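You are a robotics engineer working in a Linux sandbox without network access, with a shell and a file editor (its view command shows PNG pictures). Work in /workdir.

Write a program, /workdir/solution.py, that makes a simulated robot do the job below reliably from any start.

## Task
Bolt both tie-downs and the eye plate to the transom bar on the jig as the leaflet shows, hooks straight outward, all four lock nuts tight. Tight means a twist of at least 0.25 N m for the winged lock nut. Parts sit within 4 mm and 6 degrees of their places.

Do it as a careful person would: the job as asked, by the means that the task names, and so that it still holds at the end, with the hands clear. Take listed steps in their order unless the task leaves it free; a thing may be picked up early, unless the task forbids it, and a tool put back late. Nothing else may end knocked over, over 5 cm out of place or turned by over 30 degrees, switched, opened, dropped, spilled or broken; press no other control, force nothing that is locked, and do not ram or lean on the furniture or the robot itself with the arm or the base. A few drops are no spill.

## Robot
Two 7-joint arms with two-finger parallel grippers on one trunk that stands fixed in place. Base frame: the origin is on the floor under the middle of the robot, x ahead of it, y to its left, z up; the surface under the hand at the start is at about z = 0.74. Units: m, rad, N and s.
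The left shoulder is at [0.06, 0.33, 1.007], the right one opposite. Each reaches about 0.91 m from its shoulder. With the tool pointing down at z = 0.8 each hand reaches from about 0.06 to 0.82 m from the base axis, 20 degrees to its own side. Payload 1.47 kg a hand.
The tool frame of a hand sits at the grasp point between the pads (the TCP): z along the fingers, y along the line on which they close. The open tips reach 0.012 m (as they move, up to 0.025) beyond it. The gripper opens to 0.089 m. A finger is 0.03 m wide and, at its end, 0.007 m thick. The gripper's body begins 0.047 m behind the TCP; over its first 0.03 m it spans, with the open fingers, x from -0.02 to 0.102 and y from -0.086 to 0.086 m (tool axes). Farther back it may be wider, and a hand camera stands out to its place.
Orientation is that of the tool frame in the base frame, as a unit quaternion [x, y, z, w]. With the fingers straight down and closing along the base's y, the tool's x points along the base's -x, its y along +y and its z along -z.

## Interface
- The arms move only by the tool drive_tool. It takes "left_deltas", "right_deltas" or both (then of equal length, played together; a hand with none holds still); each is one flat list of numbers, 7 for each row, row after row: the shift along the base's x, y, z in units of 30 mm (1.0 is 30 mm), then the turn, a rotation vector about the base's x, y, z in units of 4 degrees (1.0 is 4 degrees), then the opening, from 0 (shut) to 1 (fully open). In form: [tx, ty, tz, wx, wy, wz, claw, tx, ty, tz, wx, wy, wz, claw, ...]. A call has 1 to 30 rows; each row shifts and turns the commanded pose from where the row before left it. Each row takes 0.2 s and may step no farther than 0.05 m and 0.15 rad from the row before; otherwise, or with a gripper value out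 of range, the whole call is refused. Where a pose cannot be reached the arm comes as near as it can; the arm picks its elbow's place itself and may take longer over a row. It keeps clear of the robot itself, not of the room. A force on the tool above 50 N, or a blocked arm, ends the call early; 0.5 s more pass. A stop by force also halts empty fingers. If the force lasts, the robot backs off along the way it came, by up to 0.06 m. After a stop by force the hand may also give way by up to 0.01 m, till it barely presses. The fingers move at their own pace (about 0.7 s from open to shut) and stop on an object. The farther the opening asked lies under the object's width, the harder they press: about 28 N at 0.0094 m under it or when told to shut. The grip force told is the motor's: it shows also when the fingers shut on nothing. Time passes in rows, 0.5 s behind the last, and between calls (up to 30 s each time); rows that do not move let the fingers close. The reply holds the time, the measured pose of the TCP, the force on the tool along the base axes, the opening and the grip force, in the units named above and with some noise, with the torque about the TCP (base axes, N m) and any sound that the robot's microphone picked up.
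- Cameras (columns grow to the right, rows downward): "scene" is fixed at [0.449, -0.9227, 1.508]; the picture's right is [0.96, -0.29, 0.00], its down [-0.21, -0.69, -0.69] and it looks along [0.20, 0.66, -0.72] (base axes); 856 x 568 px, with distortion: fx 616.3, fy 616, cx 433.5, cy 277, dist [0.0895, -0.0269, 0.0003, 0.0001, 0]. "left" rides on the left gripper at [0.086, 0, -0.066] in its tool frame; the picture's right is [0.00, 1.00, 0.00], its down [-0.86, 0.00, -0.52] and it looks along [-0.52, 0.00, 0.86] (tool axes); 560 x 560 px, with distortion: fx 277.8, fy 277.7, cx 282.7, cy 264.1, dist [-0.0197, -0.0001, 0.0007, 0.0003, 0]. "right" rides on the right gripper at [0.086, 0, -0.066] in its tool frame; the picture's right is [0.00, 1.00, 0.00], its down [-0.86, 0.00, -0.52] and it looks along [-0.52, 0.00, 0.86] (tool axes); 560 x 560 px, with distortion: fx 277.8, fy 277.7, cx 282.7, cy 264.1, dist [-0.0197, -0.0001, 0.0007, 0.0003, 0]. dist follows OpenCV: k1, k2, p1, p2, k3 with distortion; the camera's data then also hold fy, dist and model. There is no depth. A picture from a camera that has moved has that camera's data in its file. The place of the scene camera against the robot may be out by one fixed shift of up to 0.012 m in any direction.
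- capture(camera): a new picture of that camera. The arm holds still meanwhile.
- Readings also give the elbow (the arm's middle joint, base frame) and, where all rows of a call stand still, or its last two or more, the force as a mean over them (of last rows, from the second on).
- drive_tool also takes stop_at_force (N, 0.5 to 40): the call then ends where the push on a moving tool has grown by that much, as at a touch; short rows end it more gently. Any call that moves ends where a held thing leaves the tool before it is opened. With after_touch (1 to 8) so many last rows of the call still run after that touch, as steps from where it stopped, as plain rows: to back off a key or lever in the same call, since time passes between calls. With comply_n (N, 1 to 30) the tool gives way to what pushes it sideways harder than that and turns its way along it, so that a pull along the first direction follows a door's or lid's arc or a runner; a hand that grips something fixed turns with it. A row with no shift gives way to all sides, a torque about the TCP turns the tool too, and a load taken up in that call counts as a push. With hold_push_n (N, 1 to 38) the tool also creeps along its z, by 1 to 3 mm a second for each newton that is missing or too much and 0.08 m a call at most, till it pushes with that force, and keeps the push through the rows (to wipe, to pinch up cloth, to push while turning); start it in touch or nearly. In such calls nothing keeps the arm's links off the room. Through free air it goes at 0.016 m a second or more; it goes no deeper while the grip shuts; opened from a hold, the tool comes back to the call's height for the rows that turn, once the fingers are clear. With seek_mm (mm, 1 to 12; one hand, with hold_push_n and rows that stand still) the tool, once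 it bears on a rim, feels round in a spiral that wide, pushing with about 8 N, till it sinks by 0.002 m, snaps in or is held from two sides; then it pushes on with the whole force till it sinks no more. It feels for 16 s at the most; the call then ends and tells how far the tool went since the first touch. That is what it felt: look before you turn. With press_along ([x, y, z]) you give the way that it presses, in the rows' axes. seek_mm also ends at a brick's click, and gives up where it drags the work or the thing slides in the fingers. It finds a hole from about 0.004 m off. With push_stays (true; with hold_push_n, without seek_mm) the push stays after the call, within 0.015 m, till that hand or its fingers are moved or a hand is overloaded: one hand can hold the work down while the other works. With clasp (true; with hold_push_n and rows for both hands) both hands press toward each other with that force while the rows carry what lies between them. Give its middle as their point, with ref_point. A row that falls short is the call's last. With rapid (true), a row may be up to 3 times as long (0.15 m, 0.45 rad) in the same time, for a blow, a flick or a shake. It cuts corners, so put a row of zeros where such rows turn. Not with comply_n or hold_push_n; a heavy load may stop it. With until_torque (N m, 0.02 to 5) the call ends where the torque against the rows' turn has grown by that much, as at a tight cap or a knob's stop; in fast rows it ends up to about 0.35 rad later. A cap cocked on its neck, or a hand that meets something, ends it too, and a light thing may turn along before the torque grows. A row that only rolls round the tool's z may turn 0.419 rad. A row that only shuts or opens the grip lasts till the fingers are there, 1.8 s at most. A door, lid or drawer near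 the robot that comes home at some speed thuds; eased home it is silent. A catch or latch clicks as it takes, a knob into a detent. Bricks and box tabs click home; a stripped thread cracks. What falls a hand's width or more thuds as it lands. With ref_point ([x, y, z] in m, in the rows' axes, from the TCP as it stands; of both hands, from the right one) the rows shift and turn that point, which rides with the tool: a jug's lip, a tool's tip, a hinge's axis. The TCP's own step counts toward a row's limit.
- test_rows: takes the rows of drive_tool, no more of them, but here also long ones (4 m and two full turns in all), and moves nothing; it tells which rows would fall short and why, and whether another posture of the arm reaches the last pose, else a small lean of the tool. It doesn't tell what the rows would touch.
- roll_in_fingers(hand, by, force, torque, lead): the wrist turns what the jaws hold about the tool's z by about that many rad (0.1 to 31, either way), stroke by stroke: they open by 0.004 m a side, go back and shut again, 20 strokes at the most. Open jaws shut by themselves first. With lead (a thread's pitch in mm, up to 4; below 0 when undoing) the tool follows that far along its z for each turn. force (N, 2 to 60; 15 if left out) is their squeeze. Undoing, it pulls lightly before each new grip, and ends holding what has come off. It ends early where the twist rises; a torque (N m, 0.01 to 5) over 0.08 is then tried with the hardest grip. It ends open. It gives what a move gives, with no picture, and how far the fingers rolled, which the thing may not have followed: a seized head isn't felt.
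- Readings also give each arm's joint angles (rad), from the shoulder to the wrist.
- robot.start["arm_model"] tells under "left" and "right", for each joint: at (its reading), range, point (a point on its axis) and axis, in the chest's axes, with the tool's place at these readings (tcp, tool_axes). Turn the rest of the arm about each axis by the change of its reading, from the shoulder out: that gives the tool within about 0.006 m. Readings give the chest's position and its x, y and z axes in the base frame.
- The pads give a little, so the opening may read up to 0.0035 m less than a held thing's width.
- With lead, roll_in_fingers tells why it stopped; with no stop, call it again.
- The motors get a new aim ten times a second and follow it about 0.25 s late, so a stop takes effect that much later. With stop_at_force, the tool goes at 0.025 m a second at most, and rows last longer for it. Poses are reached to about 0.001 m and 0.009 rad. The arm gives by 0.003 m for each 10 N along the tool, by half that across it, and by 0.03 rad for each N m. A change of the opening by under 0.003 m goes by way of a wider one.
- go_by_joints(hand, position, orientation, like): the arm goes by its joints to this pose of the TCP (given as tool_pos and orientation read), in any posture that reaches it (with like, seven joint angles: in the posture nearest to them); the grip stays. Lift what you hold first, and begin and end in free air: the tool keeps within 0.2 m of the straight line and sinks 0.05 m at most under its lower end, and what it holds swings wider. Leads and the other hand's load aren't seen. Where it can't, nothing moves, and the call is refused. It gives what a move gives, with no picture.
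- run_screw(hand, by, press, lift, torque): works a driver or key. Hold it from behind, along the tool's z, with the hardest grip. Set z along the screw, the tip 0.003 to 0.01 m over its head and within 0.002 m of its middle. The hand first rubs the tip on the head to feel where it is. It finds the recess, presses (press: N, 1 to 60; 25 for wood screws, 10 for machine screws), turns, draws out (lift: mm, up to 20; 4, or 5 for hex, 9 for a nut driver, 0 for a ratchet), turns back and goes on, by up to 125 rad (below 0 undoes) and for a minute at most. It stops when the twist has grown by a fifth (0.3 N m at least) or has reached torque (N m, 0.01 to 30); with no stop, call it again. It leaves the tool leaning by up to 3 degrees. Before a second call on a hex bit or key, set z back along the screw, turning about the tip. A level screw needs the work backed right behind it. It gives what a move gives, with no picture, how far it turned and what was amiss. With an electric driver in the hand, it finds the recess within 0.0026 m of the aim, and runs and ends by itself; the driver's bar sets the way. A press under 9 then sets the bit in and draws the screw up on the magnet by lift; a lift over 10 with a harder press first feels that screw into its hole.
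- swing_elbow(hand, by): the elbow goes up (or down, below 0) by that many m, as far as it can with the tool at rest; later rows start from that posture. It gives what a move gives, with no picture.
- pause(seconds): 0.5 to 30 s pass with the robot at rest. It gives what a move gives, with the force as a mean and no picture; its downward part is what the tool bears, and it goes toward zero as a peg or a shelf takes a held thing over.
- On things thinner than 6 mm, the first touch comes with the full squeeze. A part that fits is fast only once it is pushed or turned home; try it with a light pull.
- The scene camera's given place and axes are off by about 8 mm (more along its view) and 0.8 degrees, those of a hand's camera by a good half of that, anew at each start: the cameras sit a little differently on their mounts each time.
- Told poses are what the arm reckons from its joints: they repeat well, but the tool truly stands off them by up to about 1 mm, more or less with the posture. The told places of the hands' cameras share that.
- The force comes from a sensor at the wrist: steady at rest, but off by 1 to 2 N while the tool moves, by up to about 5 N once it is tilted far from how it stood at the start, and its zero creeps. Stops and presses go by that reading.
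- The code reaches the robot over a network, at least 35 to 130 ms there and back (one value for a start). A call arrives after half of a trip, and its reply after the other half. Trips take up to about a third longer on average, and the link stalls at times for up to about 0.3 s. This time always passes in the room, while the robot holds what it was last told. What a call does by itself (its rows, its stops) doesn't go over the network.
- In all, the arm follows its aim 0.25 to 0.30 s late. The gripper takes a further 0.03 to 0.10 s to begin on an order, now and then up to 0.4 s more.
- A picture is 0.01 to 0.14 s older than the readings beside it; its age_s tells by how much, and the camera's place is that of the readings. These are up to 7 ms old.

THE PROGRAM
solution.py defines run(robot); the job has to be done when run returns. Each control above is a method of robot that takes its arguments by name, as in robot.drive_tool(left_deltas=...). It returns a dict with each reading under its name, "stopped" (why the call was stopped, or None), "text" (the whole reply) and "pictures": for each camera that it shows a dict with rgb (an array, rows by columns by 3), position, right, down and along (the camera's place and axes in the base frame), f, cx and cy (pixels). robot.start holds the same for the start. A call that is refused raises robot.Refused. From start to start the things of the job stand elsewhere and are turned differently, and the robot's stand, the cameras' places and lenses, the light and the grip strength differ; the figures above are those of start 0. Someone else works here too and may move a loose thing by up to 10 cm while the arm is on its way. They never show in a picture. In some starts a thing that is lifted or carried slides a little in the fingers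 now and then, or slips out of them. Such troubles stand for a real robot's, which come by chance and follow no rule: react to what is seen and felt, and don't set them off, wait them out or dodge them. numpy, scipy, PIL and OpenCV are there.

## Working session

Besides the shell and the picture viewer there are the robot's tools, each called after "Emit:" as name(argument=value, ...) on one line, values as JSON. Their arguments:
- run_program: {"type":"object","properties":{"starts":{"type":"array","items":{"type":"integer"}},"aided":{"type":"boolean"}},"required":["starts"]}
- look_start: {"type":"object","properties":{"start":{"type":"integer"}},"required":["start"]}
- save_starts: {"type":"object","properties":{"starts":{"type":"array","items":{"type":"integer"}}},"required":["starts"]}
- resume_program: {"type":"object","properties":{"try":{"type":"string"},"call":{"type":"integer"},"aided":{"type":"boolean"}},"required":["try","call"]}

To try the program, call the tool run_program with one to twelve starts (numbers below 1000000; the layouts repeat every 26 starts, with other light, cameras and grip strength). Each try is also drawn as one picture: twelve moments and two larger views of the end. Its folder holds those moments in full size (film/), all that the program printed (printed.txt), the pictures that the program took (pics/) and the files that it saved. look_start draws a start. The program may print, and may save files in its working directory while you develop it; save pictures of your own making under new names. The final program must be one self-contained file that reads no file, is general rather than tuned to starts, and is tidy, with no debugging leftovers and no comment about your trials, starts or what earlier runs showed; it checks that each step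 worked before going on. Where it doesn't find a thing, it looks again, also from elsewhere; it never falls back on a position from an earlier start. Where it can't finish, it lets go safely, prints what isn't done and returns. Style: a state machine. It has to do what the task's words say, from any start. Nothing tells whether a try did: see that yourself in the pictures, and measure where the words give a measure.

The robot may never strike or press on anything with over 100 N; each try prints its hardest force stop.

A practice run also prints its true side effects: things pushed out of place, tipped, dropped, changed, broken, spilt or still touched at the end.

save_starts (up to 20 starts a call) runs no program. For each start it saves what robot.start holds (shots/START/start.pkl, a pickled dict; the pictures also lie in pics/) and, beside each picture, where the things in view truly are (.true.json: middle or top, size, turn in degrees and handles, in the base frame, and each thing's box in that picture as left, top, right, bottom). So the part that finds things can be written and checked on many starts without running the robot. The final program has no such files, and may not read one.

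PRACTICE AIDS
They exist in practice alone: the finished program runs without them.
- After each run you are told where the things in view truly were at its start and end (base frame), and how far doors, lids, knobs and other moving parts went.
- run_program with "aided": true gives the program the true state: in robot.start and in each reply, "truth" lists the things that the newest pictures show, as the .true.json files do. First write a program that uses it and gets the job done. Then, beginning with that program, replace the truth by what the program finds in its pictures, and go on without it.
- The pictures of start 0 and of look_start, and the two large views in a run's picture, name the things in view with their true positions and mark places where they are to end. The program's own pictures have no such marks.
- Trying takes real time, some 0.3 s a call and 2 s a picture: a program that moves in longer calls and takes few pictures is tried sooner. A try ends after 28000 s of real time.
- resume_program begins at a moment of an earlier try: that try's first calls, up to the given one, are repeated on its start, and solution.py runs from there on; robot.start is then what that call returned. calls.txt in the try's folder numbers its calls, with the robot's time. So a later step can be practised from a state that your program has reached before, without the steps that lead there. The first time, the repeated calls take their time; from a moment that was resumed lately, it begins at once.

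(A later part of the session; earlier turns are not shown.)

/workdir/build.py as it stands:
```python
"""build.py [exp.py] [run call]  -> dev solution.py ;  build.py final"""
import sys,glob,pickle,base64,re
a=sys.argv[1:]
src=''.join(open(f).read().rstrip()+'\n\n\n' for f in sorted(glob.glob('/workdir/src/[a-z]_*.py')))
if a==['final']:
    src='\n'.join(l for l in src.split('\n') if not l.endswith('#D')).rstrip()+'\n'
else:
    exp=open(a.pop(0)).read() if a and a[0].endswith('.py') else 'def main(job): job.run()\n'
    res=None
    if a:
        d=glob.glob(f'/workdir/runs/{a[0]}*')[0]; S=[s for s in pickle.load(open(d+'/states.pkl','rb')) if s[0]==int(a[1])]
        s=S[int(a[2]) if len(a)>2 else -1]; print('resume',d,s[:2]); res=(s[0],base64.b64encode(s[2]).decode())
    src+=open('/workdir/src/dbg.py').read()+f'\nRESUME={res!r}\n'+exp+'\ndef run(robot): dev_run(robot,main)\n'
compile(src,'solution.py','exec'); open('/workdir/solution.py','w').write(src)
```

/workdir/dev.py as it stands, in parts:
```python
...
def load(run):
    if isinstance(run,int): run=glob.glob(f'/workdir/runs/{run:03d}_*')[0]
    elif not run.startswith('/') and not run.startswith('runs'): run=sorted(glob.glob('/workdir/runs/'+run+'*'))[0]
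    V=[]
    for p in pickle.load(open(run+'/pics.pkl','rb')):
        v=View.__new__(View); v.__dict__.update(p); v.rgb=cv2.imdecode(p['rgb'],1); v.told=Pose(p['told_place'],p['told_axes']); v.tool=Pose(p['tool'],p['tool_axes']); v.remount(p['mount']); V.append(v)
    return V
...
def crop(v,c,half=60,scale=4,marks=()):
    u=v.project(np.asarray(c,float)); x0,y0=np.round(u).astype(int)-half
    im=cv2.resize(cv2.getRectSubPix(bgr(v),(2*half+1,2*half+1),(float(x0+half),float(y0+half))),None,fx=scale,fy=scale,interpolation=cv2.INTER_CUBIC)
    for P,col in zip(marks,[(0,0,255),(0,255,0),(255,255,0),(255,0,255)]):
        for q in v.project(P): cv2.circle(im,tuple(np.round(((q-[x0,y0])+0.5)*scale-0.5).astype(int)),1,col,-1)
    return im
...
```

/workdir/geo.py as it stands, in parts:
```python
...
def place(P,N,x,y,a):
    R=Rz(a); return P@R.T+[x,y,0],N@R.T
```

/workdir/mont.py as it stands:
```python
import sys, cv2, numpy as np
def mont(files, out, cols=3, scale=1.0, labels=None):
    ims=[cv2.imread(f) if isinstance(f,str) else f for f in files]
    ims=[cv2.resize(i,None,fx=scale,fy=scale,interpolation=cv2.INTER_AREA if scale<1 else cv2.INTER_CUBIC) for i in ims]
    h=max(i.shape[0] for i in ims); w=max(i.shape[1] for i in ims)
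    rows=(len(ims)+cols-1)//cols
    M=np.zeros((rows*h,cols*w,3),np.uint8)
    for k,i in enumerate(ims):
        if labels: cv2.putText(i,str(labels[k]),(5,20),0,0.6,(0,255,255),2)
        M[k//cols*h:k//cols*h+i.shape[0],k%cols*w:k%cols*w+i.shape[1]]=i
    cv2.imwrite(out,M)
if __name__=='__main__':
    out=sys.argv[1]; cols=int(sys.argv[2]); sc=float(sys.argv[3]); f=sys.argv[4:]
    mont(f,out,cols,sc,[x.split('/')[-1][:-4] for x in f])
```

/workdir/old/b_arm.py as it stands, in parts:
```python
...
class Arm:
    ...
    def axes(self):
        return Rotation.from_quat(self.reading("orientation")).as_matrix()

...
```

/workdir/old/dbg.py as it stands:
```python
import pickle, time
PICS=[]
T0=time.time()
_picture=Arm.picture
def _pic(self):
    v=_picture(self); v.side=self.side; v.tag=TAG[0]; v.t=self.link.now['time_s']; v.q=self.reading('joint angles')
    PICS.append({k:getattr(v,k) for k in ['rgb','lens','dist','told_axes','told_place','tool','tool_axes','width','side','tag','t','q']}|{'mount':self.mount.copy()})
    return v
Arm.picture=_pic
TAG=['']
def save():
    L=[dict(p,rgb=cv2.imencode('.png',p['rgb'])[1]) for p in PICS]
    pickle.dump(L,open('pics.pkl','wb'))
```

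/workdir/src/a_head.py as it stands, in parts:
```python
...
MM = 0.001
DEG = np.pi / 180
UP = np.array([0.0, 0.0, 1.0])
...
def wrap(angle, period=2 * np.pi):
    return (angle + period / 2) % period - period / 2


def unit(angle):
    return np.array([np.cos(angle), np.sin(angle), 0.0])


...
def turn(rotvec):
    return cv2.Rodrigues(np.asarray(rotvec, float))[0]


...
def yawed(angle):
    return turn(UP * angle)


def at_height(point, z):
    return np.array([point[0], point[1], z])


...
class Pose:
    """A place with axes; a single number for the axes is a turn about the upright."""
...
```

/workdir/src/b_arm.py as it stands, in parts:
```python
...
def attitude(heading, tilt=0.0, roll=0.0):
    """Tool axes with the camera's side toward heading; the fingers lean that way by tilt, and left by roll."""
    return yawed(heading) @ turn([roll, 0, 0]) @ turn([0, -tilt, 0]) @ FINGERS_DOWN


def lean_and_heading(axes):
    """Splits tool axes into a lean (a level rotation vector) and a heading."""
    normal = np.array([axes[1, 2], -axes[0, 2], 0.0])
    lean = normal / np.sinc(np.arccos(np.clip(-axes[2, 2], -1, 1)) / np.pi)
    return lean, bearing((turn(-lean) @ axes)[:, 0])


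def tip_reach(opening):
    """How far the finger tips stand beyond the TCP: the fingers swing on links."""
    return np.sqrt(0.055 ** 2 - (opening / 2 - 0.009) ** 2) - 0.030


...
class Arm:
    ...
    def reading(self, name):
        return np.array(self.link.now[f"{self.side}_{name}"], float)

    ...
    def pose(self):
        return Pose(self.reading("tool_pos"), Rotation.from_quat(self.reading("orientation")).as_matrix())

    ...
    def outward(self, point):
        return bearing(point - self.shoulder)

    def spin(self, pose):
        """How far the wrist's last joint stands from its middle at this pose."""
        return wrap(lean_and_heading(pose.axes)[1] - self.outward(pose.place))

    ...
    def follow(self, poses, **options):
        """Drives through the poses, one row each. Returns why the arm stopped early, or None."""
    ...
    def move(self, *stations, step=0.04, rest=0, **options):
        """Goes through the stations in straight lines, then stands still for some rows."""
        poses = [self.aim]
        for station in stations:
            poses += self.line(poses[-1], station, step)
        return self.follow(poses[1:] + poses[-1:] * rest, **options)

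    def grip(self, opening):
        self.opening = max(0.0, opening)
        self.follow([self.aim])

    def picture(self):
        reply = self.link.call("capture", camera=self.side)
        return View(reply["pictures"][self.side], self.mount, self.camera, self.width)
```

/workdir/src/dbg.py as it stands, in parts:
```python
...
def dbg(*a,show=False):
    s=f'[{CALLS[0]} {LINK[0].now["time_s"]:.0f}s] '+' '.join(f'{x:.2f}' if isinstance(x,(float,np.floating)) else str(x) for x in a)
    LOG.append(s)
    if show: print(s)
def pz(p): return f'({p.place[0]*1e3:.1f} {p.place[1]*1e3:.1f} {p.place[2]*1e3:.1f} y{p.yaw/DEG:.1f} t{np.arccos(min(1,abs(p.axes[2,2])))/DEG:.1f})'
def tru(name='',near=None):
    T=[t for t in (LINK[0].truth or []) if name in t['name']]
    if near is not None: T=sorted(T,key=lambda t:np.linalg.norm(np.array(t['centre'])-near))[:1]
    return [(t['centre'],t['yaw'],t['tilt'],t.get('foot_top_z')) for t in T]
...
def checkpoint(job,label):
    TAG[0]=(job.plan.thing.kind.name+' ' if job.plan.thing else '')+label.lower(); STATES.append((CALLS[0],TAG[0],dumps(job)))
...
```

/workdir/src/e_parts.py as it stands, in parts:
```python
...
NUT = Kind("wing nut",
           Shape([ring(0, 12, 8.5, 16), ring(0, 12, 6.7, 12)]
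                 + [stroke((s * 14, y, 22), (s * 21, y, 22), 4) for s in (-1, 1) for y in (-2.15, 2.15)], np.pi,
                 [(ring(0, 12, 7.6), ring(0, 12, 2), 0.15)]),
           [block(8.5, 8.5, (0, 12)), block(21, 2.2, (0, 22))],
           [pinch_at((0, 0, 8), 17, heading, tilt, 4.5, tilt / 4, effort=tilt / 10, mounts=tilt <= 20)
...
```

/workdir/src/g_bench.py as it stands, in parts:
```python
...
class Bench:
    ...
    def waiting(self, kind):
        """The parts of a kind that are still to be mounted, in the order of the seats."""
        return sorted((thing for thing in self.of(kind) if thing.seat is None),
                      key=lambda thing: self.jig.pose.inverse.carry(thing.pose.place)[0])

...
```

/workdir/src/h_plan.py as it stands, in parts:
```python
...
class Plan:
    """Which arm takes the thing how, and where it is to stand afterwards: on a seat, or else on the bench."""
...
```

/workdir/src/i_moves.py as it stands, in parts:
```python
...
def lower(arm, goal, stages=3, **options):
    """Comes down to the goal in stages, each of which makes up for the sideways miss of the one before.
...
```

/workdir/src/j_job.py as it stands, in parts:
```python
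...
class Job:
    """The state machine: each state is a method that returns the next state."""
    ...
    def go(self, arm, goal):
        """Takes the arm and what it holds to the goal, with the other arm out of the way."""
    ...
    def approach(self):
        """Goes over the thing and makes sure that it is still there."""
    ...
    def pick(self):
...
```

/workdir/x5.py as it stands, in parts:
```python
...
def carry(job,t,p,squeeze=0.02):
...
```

```bash
cd /workdir
cat > x10.py <<'EOF'
def rd(a,l=''): dbg(l,pz(a.pose),a.force,np.round(a.reading('wrist_torque'),3).tolist(),a.width/MM,a.reading('grip_force'),show=True)
def main(job):
    Job.check_hold=lambda s,v:None
    B=job.bench; a=job.arms[1]; nuts=B.waiting(NUT); Y=[-.2355,-.1635,-.0675,.005]
    def take(n,seat,tilt,spin,off=(0,0,0),cock=0):
        g=min([g for g in NUT.grasps if abs(np.arccos(-g.tool.axes[2,2])/DEG-tilt)<1],key=lambda g:abs(a.spin(n.pose@g.tool)))
        c=np.array([.685,Y[seat],.8048]); h=a.outward(c)+spin*DEG
        goal=Pose(c+np.array(off)*MM,turn(-unit(a.outward(c)+np.pi/2)*cock*DEG)@yawed(h-lean_and_heading(g.tool.axes)[1]))
        job.plan=Plan(0,n,a,g,goal,seat); job.held=None; job.approach(); job.pick(); job.held=g.tool.inverse
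        S=goal@g.tool; job.go(a,S+0.035*UP-0.03*unit(h)); a.picture(); a.move(S+0.03*UP,rest=2); a.picture()
        lower(a,S+(NUT.entry+0.002)*UP); a.move(a.aim-0.012*UP,step=0.001,stop_at_force=3)
        dbg('touch',seat,((a.pose@job.held).place-c)/MM,a.force,show=True); a.picture(); return c,h
    def pull():
        z=a.pose.place[2]; s=a.move(a.aim+0.003*UP,step=0.001,stop_at_force=4,rest=1); dbg(' pull',bool(s),(a.pose.place[2]-z)/MM,a.force,show=True); return s
    def twist(ang,axis=UP):
        P=a.aim@job.held; n=int(np.ceil(ang*DEG/0.1))
        a.follow([Pose(P.place,turn(-axis*ang*DEG*j/n)@P.axes)@job.held.inverse for j in range(1,n+1)],hold_push_n=4)
        a.aim=Pose(at_height(a.aim.place,a.pose.place[2]),a.aim.axes); dbg(' twist',((a.pose@job.held).place-c)/MM,a.force,a.reading('wrist_torque'),show=True)
    def let(n,seat):
        P=a.pose@job.held; job.held=None; a.grip(0.024); a.move(a.aim+0.045*UP,rest=2); a.picture(); n.seat=seat; n.pose=P; dbg(tru('nut',c),show=True); return P
    c,h=take(nuts[0],0,0,60)
    for k in range(8):
        if pull(): break
        a.move(a.aim-0.006*UP,step=0.001,stop_at_force=3); twist(20)
    let(nuts[0],0)
    c,h=take(nuts[1],1,0,90,cock=8); twist(90,-a.aim.axes[:,2]); twist(90,-a.aim.axes[:,2]); pull(); let(nuts[1],1)
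    c,h=take(nuts[2],3,10,20,off=(0,2.5,0))
    a.follow([a.aim]*3,hold_push_n=8,seek_mm=4); print([l for l in job.link.last['text'].split('\n') if not l.startswith(('left','right','chest'))]); a.aim=a.pose
    dbg('seek',((a.pose@job.held).place-c)/MM,a.force,show=True); twist(40); pull(); let(nuts[2],3)
    c,h=take(nuts[3],2,10,0,off=(1.2,0,0)); P=let(nuts[3],2); checkpoint(job,'placed')
    foot=0.814; wings=P.yaw; out=a.outward(c); L=turn(-unit(out+np.pi/2)*10*DEG); gap=0.011
    def T(h,up,op): A=L@attitude(h); return Pose(at_height(c,foot+0.018)+A[:,2]*(0.018-up-tip_reach(op)),A)
    def arc(h0,h1,up,op,step=0.41):
        n=int(np.ceil(abs(h1-h0)/step)); return [T(h0+(h1-h0)*k/n,up,op) for k in range(1,n+1)]
    h=wings; a.move(T(h,0.035,0.018))
    for k in range(15):
        h0=out+wrap(wings-out-90*DEG,np.pi)+90*DEG; a.opening=0.018
        a.follow([T(h,0.029,0.018)]*2+arc(h,h0,0.029,0.018)+[T(h0,0.029,0.018)])
        s=a.follow([T(h0,0.015,gap)]*2,stop_at_force=4); a.opening=gap; h1=out-100*DEG
        s2=a.follow([a.aim]+arc(h0,h1,0.015,gap),until_torque=0.12)
        if s or s2 or k<2: rd(a,f'{k} {h0/DEG:.0f} {bool(s)} {bool(s2)}')
        h=lean_and_heading(a.aim.axes)[1]; wings=h+(a.width-0.0043)/0.030; foot-=0.0015875*(h0-wings)/(2*np.pi)
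        if s2: break
    checkpoint(job,'snug')
    for k in range(14):
        a.follow([T(h-0.05*j,0.015,gap) for j in (1,2,3,3,3)]); h-=0.15; rd(a,'slow')
        if a.reading('wrist_torque')[2]>0.55: break
    a.grip(0.024); a.move(a.aim+0.05*UP); a.picture()
EOF
python3 build.py x10.py 017_start36 418
```

```text
resume /workdir/runs/017_start36 (418, 'gold washer finish')
```

Emit:
resume_program(try="017_start36", call=418, aided=true)

```text
start 36: the program ran to its end; ended at 760 s after 73 calls; force stops 0; side effects: tie down1 is still touched; picture: runs/021_start36/film.png
truly, at the start (base frame, m): short hex bolt middle [0.586, 0.042, 0.777], turned -86.0 degrees; wide backing washer middle [0.59, 0.278, 0.76], turned -82.0 degrees; small gold washer middle [0.572, -0.198, 0.76], turned -100.0 degrees; short hex bolt middle [0.588, 0.0, 0.777], turned -86.0 degrees; wide backing washer middle [0.597, 0.228, 0.76], turned -82.0 degrees; small gold washer middle [0.565, -0.24, 0.76], turned -100.0 degrees; short hex bolt middle [0.591, -0.042, 0.777], turned -86.0 degrees; wide backing washer middle [0.603, 0.179, 0.76], turned -82.0 degrees; small gold washer middle [0.557, -0.283, 0.76], turned -100.0 degrees; short hex bolt middle [0.594, -0.084, 0.777], turned -86.0 degrees; wide backing washer middle [0.61, 0.129, 0.76], turned -82.0 degrees; small gold washer middle [0.549, -0.325, 0.76], turned -100.0 degrees; transom bar middle [0.786, -0.192, 0.759], turned -92.0 degrees; gold eye plate middle [0.865, -0.191, 0.761], turned -86.0 degrees; retractable tie-down middle [0.827, 0.227, 0.771], turned -11.0 degrees; retractable tie-down middle [0.712, -0.566, 0.771], turned -135.0 degrees
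truly, at the end (base frame, m): short hex bolt middle [0.685, 0.005, 0.785], turned -90.0 degrees; small gold washer middle [0.685, 0.005, 0.804], turned -86.0 degrees; short hex bolt middle [0.685, -0.068, 0.785], turned -90.0 degrees; small gold washer middle [0.685, -0.067, 0.804], turned -45.0 degrees; short hex bolt middle [0.685, -0.163, 0.785], turned -94.0 degrees; small gold washer middle [0.685, -0.164, 0.804], turned -87.0 degrees; small gold washer middle [0.685, -0.236, 0.804], turned -80.0 degrees; transom bar middle [0.684, -0.116, 0.781], turned -90.0 degrees; gold eye plate middle [0.685, -0.116, 0.821], turned -90.0 degrees; retractable tie-down middle [0.685, 0.094, 0.831], turned 90.0 degrees; retractable tie-down middle [0.685, -0.325, 0.831], turned -90.0 degrees; winged lock nut middle [0.514, -0.384, 0.751], turned -154.0 degrees; winged lock nut middle [0.685, -0.235, 0.825], turned -90.0 degrees; winged lock nut middle [0.685, -0.163, 0.825], turned 108.0 degrees; winged lock nut middle [0.602, -0.406, 0.751], turned -145.0 degrees; short peg strip middle [0.561, -0.261, 0.752], turned -100.0 degrees
[436 672s] touch 0 [-0.36 -0.21  8.8 ] [-0.3 -0.6 -0.6]
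[438 673s]  pull False 2.70 [-0.4 -0.7 -0.2]
[440 676s]  twist [0.1  0.25 8.7 ] [-1.7 -1.1  4.8] [0.1  0.08 0.01]
[441 678s]  pull False 0.00 [ 0.2 -1.   0.6]
[443 681s]  twist [-0.21  0.26  8.6 ] [-1.3 -0.5  3.5] [0.07 0.   0.02]
[444 683s]  pull False 0.00 [ 0.1 -0.2 -1.1]
[446 686s]  twist [0.08 0.35 8.5 ] [-1.1 -0.7  3.9] [ 0.04 -0.07  0.04]
[447 687s]  pull False 0.10 [ 0.1 -0.5 -1.3]
[449 690s]  twist [-0.13  0.41  8.4 ] [ 0.  -0.5  3. ] [ 0.05 -0.06  0.02]
[450 692s]  pull False 0.10 [ 0.3 -0.1 -1.3]
[452 695s]  twist [-0.16  0.48  8.4 ] [-0.2 -0.7  3.1] [ 0.03 -0.04  0.02]
[453 696s]  pull False 0.00 [ 0.4 -0.3 -1.5]
[455 699s]  twist [-0.1   0.48  8.3 ] [-0.5 -0.6  3.3] [ 0.06 -0.06  0.02]
[456 701s]  pull False 0.00 [ 0.1 -0.4 -1. ]
[458 704s]  twist [0.07 0.49 8.2 ] [-2.  -0.5  3.6] [ 0.06 -0.01  0.03]
[459 706s]  pull False 0.00 [ 0.  -0.2 -1.1]
[461 709s]  twist [0.4  0.78 8.2 ] [-0.4 -0.4  3.3] [ 0.   -0.02  0.03]
[464 711s] [([0.685, -0.235, 0.825], -91.0, 0, [0.814, 0.836])]
[481 738s] touch 1 [ 0.94  0.26 11.91] [-0.9 -0.1  1.2]
[483 742s]  twist [1.04 0.35 8.81] [-1.3 -1.7  3. ] [-0.01 -0.03  0.01]
[484 746s]  twist [0.46 0.75 8.1 ] [-2.5 -0.2  3.6] [-0.03  0.21  0.03]
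[485 748s]  pull False 0.10 [-1.5  0.3 -3.7]
[488 751s] [([0.685, -0.163, 0.825], 108.0, 0, [0.814, 0.836])]
Traceback (most recent call last):
  File "solution.py", line 1400, in dev_run
    try: main(job)
         ~~~~^^^^^
  File "solution.py", line 1433, in main
    c,h=take(nuts[2],3,10,20,off=(0,2.5,0))
        ~~~~^^^^^^^^^^^^^^^^^^^^^^^^^^^^^^^
  File "solution.py", line 1415, in take
    job.plan=Plan(0,n,a,g,goal,seat); job.held=None; job.approach(); job.pick(); job.held=g.tool.inverse
                                                                     ~~~~~~~~^^
  File "solution.py", line 1226, in pick
    raise Trouble(f"the fingers met something on their way down to the {self.kind.name}")
<run_path>.Trouble: the fingers met something on their way down to the wing nut

real 857 sim 759.8 calls 491 pics 15
```

```bash
cd /workdir
export OMP_NUM_THREADS=1; cat > t.py <<'EOF'
from dev import *
V=load('017_start36'); print([(v.n,v.tag) for v in V if 'align' in v.tag or 'check' in v.tag][-30:])
ims=[]
Y=[-.2355,-.1635,-.0675,.005]
def near(v): return min([np.array([.685,y,.81]) for y in Y],key=lambda c:np.linalg.norm(c-v.tool.place))
for v in [v for v in V if v.tag=='gold washer align']:
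    ims.append(crop(v,near(v),55,3))
V=load('021_start36'); print([(v.n,v.tag) for v in V])
for i in (2,3,4,5,8,9,10,11): ims.append(crop(V[i],near(V[i]),55,3))
cv2.imwrite('view/a.png',np.vstack([np.hstack(ims[k:k+4]) for k in range(0,16,4)]))
EOF
python3 t.py
```

```text
Traceback (most recent call last):
  File "/workdir/t.py", line 2, in <module>
    V=load('017_start36'); print([(v.n,v.tag) for v in V if 'align' in v.tag or 'check' in v.tag][-30:])
                                   ^^^
AttributeError: 'View' object has no attribute 'n'
```

View /workdir/view/a.png

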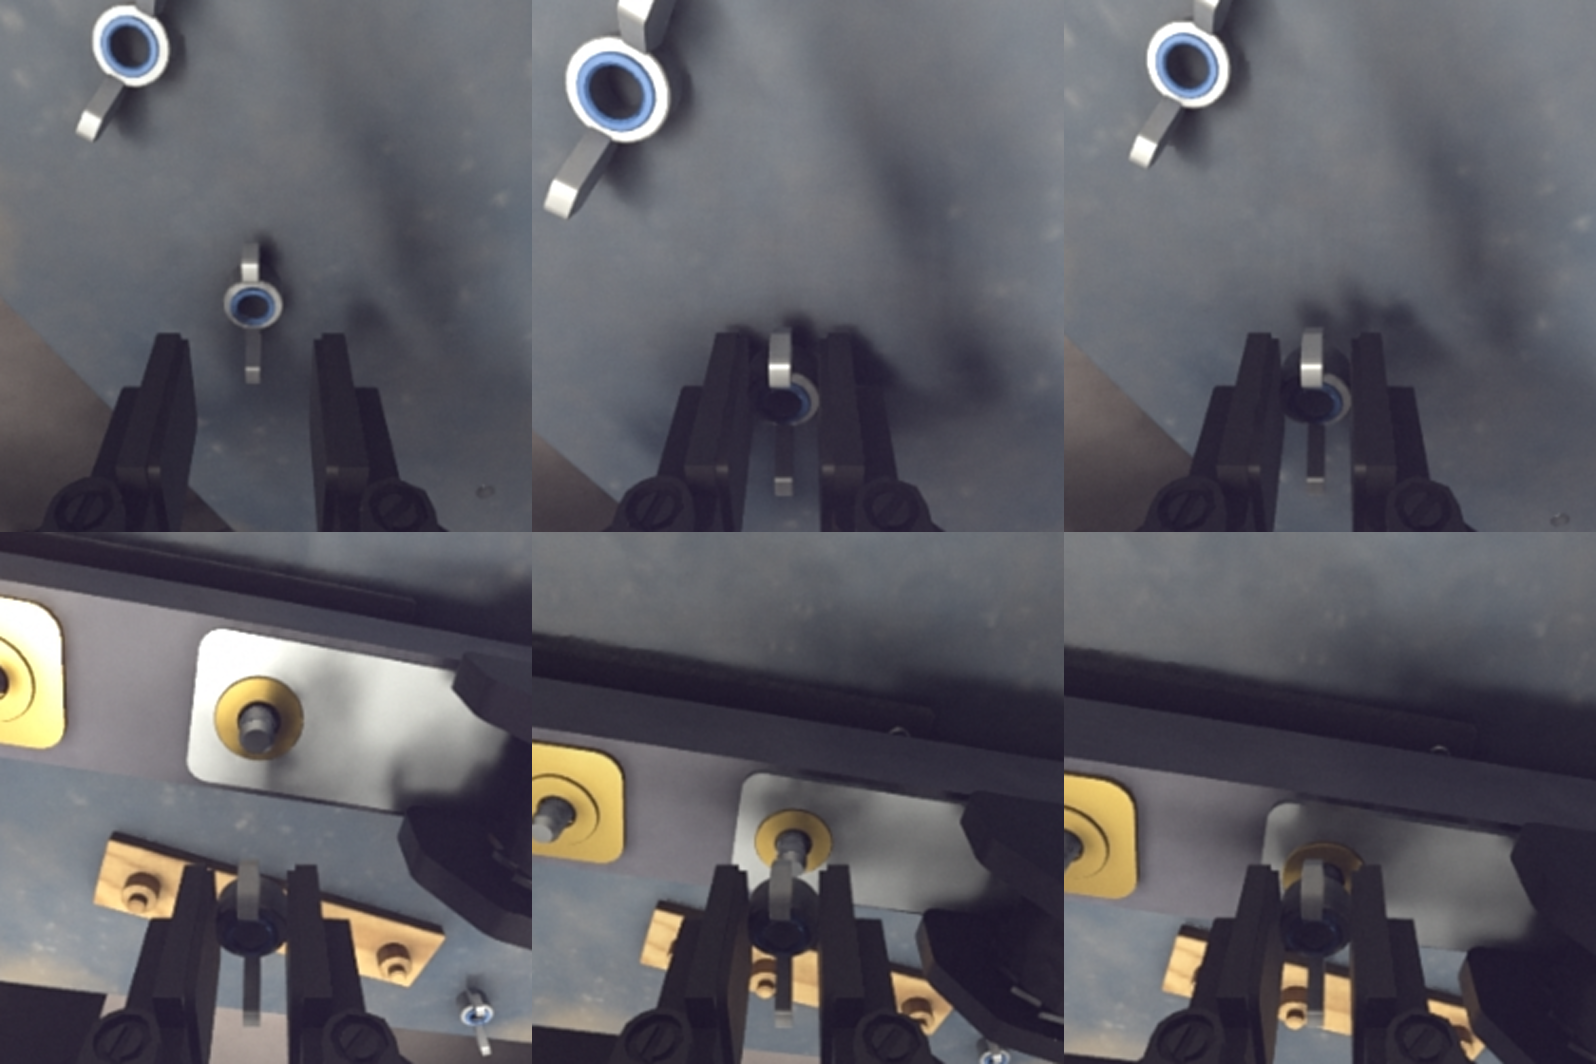

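```bash
cd /workdir && sed -i "s/v.remount(p\['mount'\]); V.append(v)/v.remount(p['mount']); v.n=len(V); V.append(v)/" dev.py && export OMP_NUM_THREADS=1 && python3 t.py
```

```text
[(61, 'wide washer check'), (65, 'wide washer align'), (66, 'wide washer align'), (68, 'wide washer check'), (72, 'bar align'), (73, 'bar align'), (75, 'bar check'), (79, 'eye plate align'), (80, 'eye plate align'), (82, 'eye plate check'), (86, 'tie-down align'), (87, 'tie-down align'), (89, 'tie-down check'), (97, 'tie-down align'), (98, 'tie-down align'), (100, 'tie-down check'), (104, 'gold washer align'), (105, 'gold washer align'), (107, 'gold washer check'), (111, 'gold washer align'), (112, 'gold washer align'), (114, 'gold washer check'), (118, 'gold washer align'), (119, 'gold washer align'), (121, 'gold washer align'), (122, 'gold washer align'), (124, 'gold washer check'), (128, 'gold washer align'), (129, 'gold washer align'), (131, 'gold washer check')]
[(0, ''), (1, ''), (2, ''), (3, ''), (4, ''), (5, ''), (6, ''), (7, ''), (8, ''), (9, ''), (10, ''), (11, ''), (12, ''), (13, ''), (14, '')]
```

View /workdir/view/a.png

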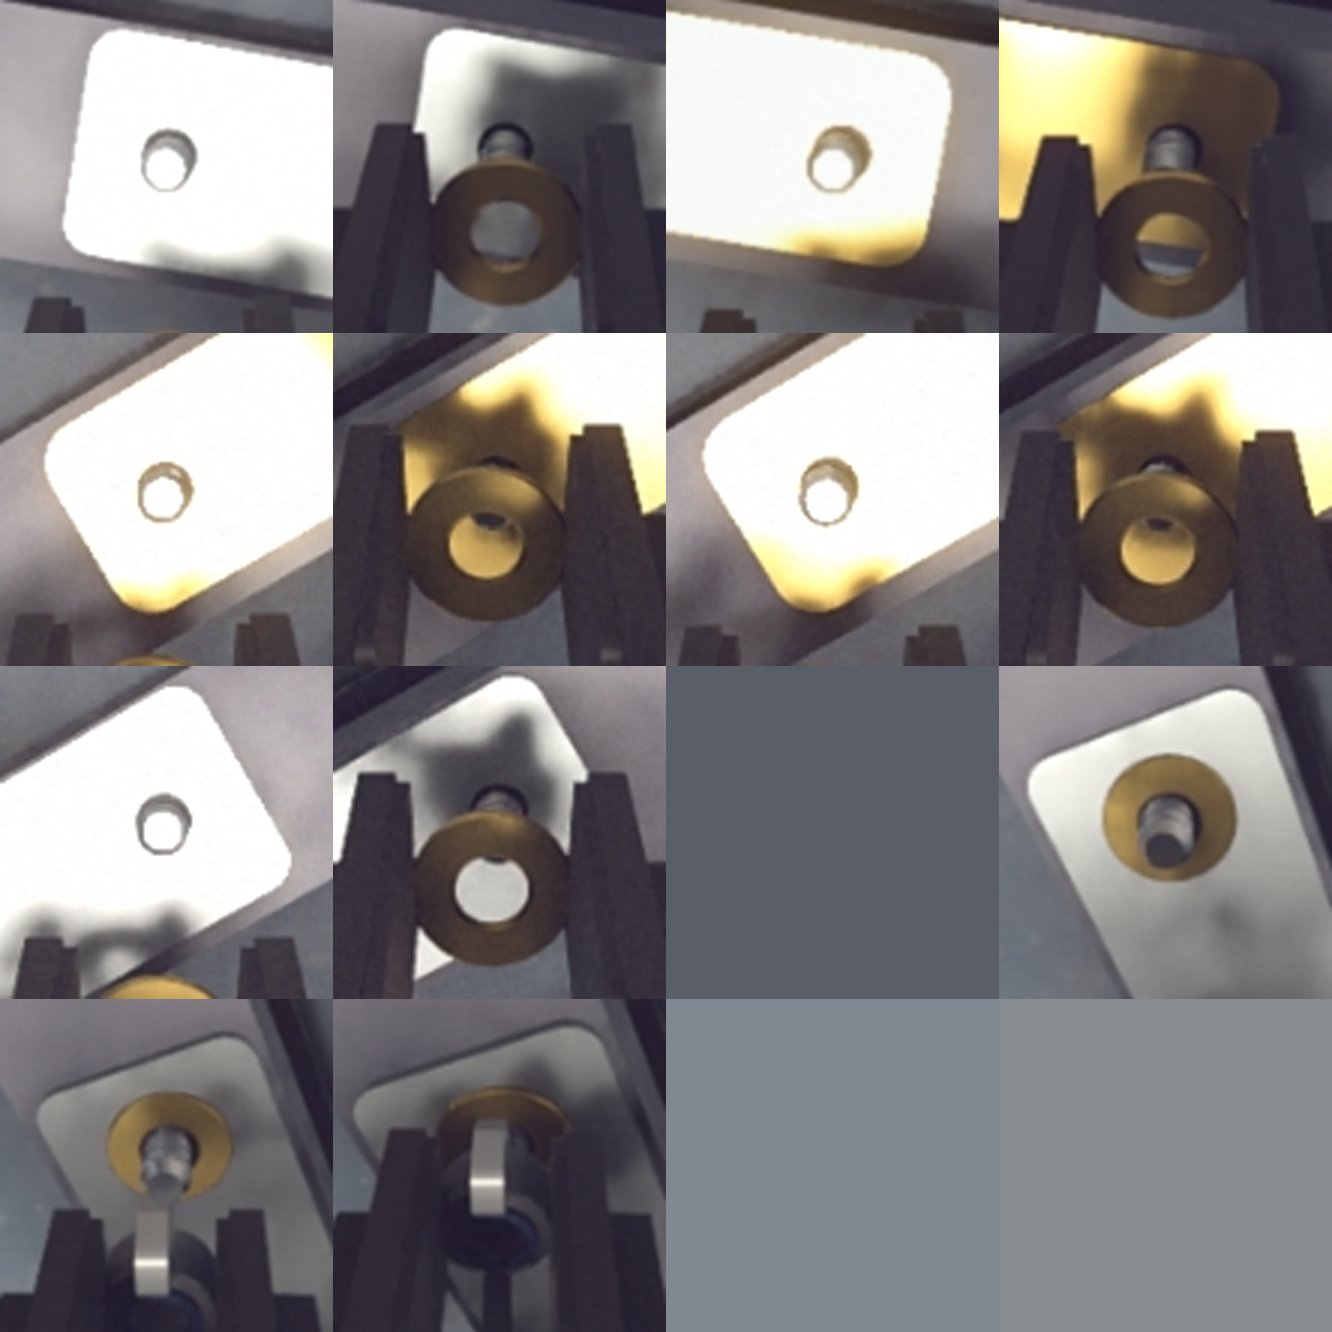

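```bash
cd /workdir && export OMP_NUM_THREADS=1 && python3 - <<'EOF'
from dev import *
V=load('016_start34'); print([(v.n,v.tag,round(v.width*1e3,1)) for v in V][13:40])
V=load('017_start36'); print([(v.n,v.tag,round(v.width*1e3,1)) for v in V][13:30])
EOF
cat x5.py; sed -n 1,45p runs/017_start39/log.txt | cut -c1-200
```

```text
[(13, 'bolt hover', 21.6), (14, 'bolt grip', 9.2), (15, 'bolt lift', 9.2), (16, 'bolt look', 9.2), (17, 'bolt above', 9.2), (18, 'bolt touch', 9.2), (19, 'bolt after', 17.2), (20, 'bolt hover', 21.2), (21, 'bolt grip', 9.2), (22, 'bolt lift', 8.8), (23, 'bolt look', 8.8), (24, 'bolt above', 8.8), (25, 'bolt touch', 8.8), (26, 'bolt after', 17.9), (27, 'bolt hover', 22.0), (28, 'bolt grip', 9.2), (29, 'bolt lift', 9.2), (30, 'bolt look', 9.2), (31, 'bolt above', 9.2), (32, 'bolt touch', 9.2), (33, 'bolt after', 17.2), (34, 'bolt hover', 21.2), (35, 'bolt grip', 9.2), (36, 'bolt lift', 9.2), (37, 'bolt look', 9.2), (38, 'bolt above', 9.2), (39, 'bolt touch', 9.2)]
[(13, 'bolt approach', 21.8), (14, 'bolt pick', 9.3), (15, 'bolt pick', 9.3), (16, 'bolt align', 9.3), (17, 'bolt align', 9.3), (18, 'bolt insert', 9.3), (19, 'bolt check', 16.0), (20, 'bolt approach', 21.1), (21, 'bolt pick', 9.3), (22, 'bolt pick', 9.3), (23, 'bolt align', 9.3), (24, 'bolt align', 9.3), (25, 'bolt insert', 9.3), (26, 'bolt check', 16.3), (27, 'bolt approach', 21.1), (28, 'bolt pick', 9.3), (29, 'bolt pick', 9.3)]
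NAMES={BOLT:'bolt',WIDE:'wide',GOLD:'small gold',BAR:'bar',EYE:'eye',TIE:'tie-down',NUT:'nut'}
def chk(tag,K,pose,arm):
    TAG[0]=NAMES[K]+' '+tag; v=arm.picture(); c=pose.carry((0,0,0.0315 if K is BOLT else 0.001)); t=tru(NAMES[K],c)
    if not t: dbg(tag,'unseen',show=True); return v
    d=(np.array(t[0][0])-c)/MM; bad=np.abs(d).max()>2.2 or t[0][2]>2
    dbg(K.name,tag,d,t[0][2],arm.width/MM,show=bad); return v
def carry(job,t,p,squeeze=0.02):
    B=job.bench; K=t.kind; O=B.besides(t); arm=p.arm; g=p.grasp; nm=NAMES[K]
    for a in job.arms:
        if a is not arm and apart(a.aim.place,a.home.place)>0.01: travel(a,a.home,Obstacles(B.things),rest=1)
    dbg('----',K.name,arm.side,pz(g.tool),p.seat)
    arm.opening=g.width+g.room
    T=t.pose@g.tool
    travel(arm,T+0.035*UP,Obstacles(B.things)); v=chk('hover',K,t.pose,arm)
    q,sup=fit([v],K.shape.edges,t.pose,(2*MM,2*MM,0,0,0,0)); dbg('hover',pz(t.pose),pz(q),sup); t.pose=q
    T=t.pose@g.tool
    if arm.move(T,step=0.005,stop_at_force=5): dbg('down stopped',show=True); arm.move(arm.aim+0.04*UP); return
    settle(arm,T,1)
    arm.grip(g.width-squeeze); held=arm.pose.inverse@t.pose; chk('grip',K,arm.pose@held,arm)
    arm.move(arm.aim+0.015*UP,step=0.005,rest=3); chk('lift',K,arm.pose@held,arm)
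    G=p.goal@held.inverse; load=[held.carry(part_hull(K))]
    E=G+(K.entry+0.006)*UP
    try: travel(arm,E+0.008*UP-0.035*unit(G.yaw),O,load)
    except Trouble as e: dbg(e,show=True); chk('lost',K,arm.pose@held,arm); return
    chk('look',K,arm.pose@held,arm)
    settle(arm,E,2); chk('above',K,arm.pose@held,arm)
    r=arm.move(arm.aim-(K.entry+0.008)*UP,step=0.002,stop_at_force=3); h=((arm.pose@held).place-p.goal.place)/MM; dbg('touch',h,arm.force,show=h[2]>2); chk('touch',K,arm.pose@held,arm)
    arm.grip(g.width+min(g.room,0.008)); up=max(0.035,K.entry+0.02)
    arm.move(arm.aim+up*UP,step=0.015,rest=2); chk('after',K,p.goal,arm)
    t.pose=p.goal
def main(job):
    job.survey(); B=job.bench; dbg('missing',[k.name for k in B.missing()],show=bool(B.missing())); checkpoint(job,'surveyed')
    for K,sq in ((BOLT,0.02),(WIDE,0.005)):
        for k,t in enumerate(sorted(B.of(K),key=lambda t:t.pose.place[1])):
            carry(job,t,plan_mounting(job.arms,t,B.jig,k,B.besides(t)),sq); t.seat=k; checkpoint(job,'done')
[14 26s] mount [  2.04  -3.03 -12.85] [-0.44  0.13  0.07] 546
[29 54s] mount [4.4  3.23 1.47] [-0.24  0.07  0.03] 580
[30 58s] missing [] 1561
[30 58s] ----- bolt 0 right (-0.8 4.3 60.1 y-80.0 t20.0) 0.00 (735.1 -185.4 753.6 y90.0 t0.0)
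[32 74s] hover (659.8 1.7 746.0 y107.8 t0.0) (659.1 1.5 746.0 y107.8 t0.0) 0.60 TRUE[-0.1  0.5 -0.5] y0.2 t0
[35 79s] down [ 0.98 -0.64  0.24]
[36 80s] grip 9.20 9.50 [-0.4 -0.1  0. ] 28.2
[37 80s] gripped (659.4 0.3 746.0 y107.8 t0.0) 0.26 TRUE[-0.4  0.7  0.5] y0.2 t1
[39 83s] hold [ 0.    0.69 -5.17] [0. 0. 0.] 0.45 9.20 TRUE[ 1.3 -0.8  5.8] y0.2 t0
[41 87s] hold [ 0.   -0.53  0.92] [0. 0. 0.] 0.48 9.20 TRUE[-0.1  0.3 -0.9] y-0.1 t0
[41 87s] seat [-0.06 -0.17  0.  ] 0.97
[43 89s] hold [-0.    0.22 -1.01] [0. 0. 0.] 0.48 9.20 TRUE[0.  0.3 0.5] y-0.1 t0
[47 92s] above [-0.88  0.71  7.11] None TRUE[ 0.9 -0.2  0.8] y-0.1 t0
[48 94s] touch [-0.48  0.61  0.31] 0.00 [ 0.2 -0.1  0.1]
[51 97s] check bolt [ 1.81 -2.88  0.  ] 0.00 0.36 TRUE[-0.   0.6 -0.1] y0.0 t0
[51 97s] ----- bolt 1 right (-1.5 4.1 60.1 y-70.0 t20.0) 0.00 (735.1 -113.4 753.6 y90.0 t0.0)
[53 100s] hover (647.0 41.7 746.0 y107.8 t0.0) (646.2 41.3 746.0 y107.8 t0.0) 0.62 TRUE[-0.2  0.7 -0.5] y0.2 t0
[56 105s] down [-0.83 -0.33 -0.26]
[57 106s] grip 9.20 9.50 [ 0.1 -0.2  0.1] 28.2
[58 106s] gripped (646.3 41.3 746.0 y107.8 t0.0) 0.57 TRUE[-0.3  0.7  0.5] y0.2 t0
[60 109s] hold [  0.     0.17 -11.82] [ 0.  0. -0.] 0.48 9.20 TRUE[-0.7  0.5 11.8] y0.2 t0
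[62 113s] hold [ 0.    0.01 -1.2 ] [ 0.  0. -0.] 0.28 9.20 TRUE[-0.1  0.8 13.4] y0.2 t0
[62 113s] seat [0.14 0.1  0.  ] 0.88
[64 115s] hold [-0.   -0.11  2.06] [-0. -0. -0.] 0.20 9.20 TRUE[ 0.4  1.3 10.2] y0.2 t0
[68 119s] above [0.65 0.04 7.38] None TRUE[ 0.1  0.4 11.5] y0.1 t0
[69 121s] touch [ 0.75 -0.26 -2.62] 0.00 [-0.3  0.  -0.2]
[72 123s] check bolt [-0.19 -1.16  0.  ] 0.00 0.59 TRUE[-0.3 -0.7 -0.1] y0.0 t0
[72 123s] ----- bolt 2 right (-1.5 4.1 60.1 y-70.0 t20.0) 0.00 (735.2 -17.4 753.6 y90.0 t0.0)
[74 126s] hover (634.1 81.7 746.0 y107.8 t0.0) (633.5 81.3 746.0 y107.8 t0.0) 0.62 TRUE[ 0.5  0.7 -0.5] y0.2 t0
[77 131s] down [-0.58  0.29 -0.26]
[78 132s] grip 9.20 9.50 [-0.1 -0.1  0.3] 27.8
[79 132s] gripped (633.1 81.9 746.0 y107.8 t0.0) 0.48 TRUE[-0.1  0.1  0.5] y0.2 t0
[81 134s] hold [ 0.   -0.58 -5.33] [ 0. -0. -0.] 0.38 9.20 TRUE[-0.3  1.   5.2] y0.3 t0
[83 138s] hold [0.   0.47 0.46] [ 0. -0. -0.] 0.43 9.20 TRUE[ 0.2  0.3 -0.9] y0.1 t0
[83 138s] seat [ 0.11 -0.43  0.  ] 0.75
[85 140s] hold [ 0.    0.09 -0.3 ] [ 0.  0. -0.] 0.61 9.20 TRUE[0.6 0.3 0.8] y0.1 t0
[89 144s] above [0.52 0.45 7.4 ] None TRUE[ 0.2 -0.6  0.5] y-0.0 t0
[90 145s] touch [0.22 0.55 4.3 ] 0.00 [-0.3  0.   0.3]
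[93 148s] check bolt [-0.97  0.22  0.  ] 0.00 0.53 TRUE[-0.3  0.8 -0.1] y0.0 t0
[93 148s] ----- bolt 3 left (2.2 3.8 60.1 y-120.0 t20.0) 0.01 (735.2 54.6 753.6 y90.0 t0.0)
[96 156s] hover (621.3 121.6 746.0 y107.8 t0.0) (621.1 122.5 746.0 y107.8 t0.0) 0.70 TRUE[-0.1 -0.5 -0.5] y0.2 t0
[99 161s] down [-0.15  0.35  0.14]
[100 162s] grip 9.20 9.50 [ 0.6 -0.3  0.3] 27.5
[101 162s] gripped (618.4 123.6 746.0 y107.8 t0.0) 0.50 TRUE[ 2.6 -0.6  0.5] y-0.8 t0
[103 164s] hold [ 0.   -0.65  2.05] [ 0.  0. -0.] 0.48 9.20 TRUE[ 1.6 -0.5 -2.6] y-0.9 t0
```

```bash
cd /workdir && export OMP_NUM_THREADS=1 && cat > t.py <<'EOF'
from dev import *
ims=[]
for s in (27,28,29,30,31,32,33,34,35,39,50):
    V=load(f'016_start{s}'); L=open(f'runs/016_start{s}/log.txt').read().split('\n')
    bad=[k for k,l in enumerate([l for l in L if 'bolt lift' in l]) if '-1' in l.split('[')[2].split(']')[0].split()[-1][:3] and abs(float(l.split('[')[2].split(']')[0].split()[-1]))>5]
    k=bad[0] if bad else 1
    G=[v for v in V if v.tag=='bolt grip'][k]; print(s,bad)
    for v in (G,V[G.n+2],V[G.n+3]): ims.append(crop(v,v.tool.carry((0,0,0.015)),55,2))
ims+= [ims[0]*0]*3
cv2.imwrite('view/a.png',np.vstack([np.hstack(ims[k:k+6]) for k in range(0,36,6)]))
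EOF
python3 t.py
```

```text
27 []
28 []
29 []
30 []
31 []
32 []
33 []
34 [1]
35 []
39 []
50 [2]
```

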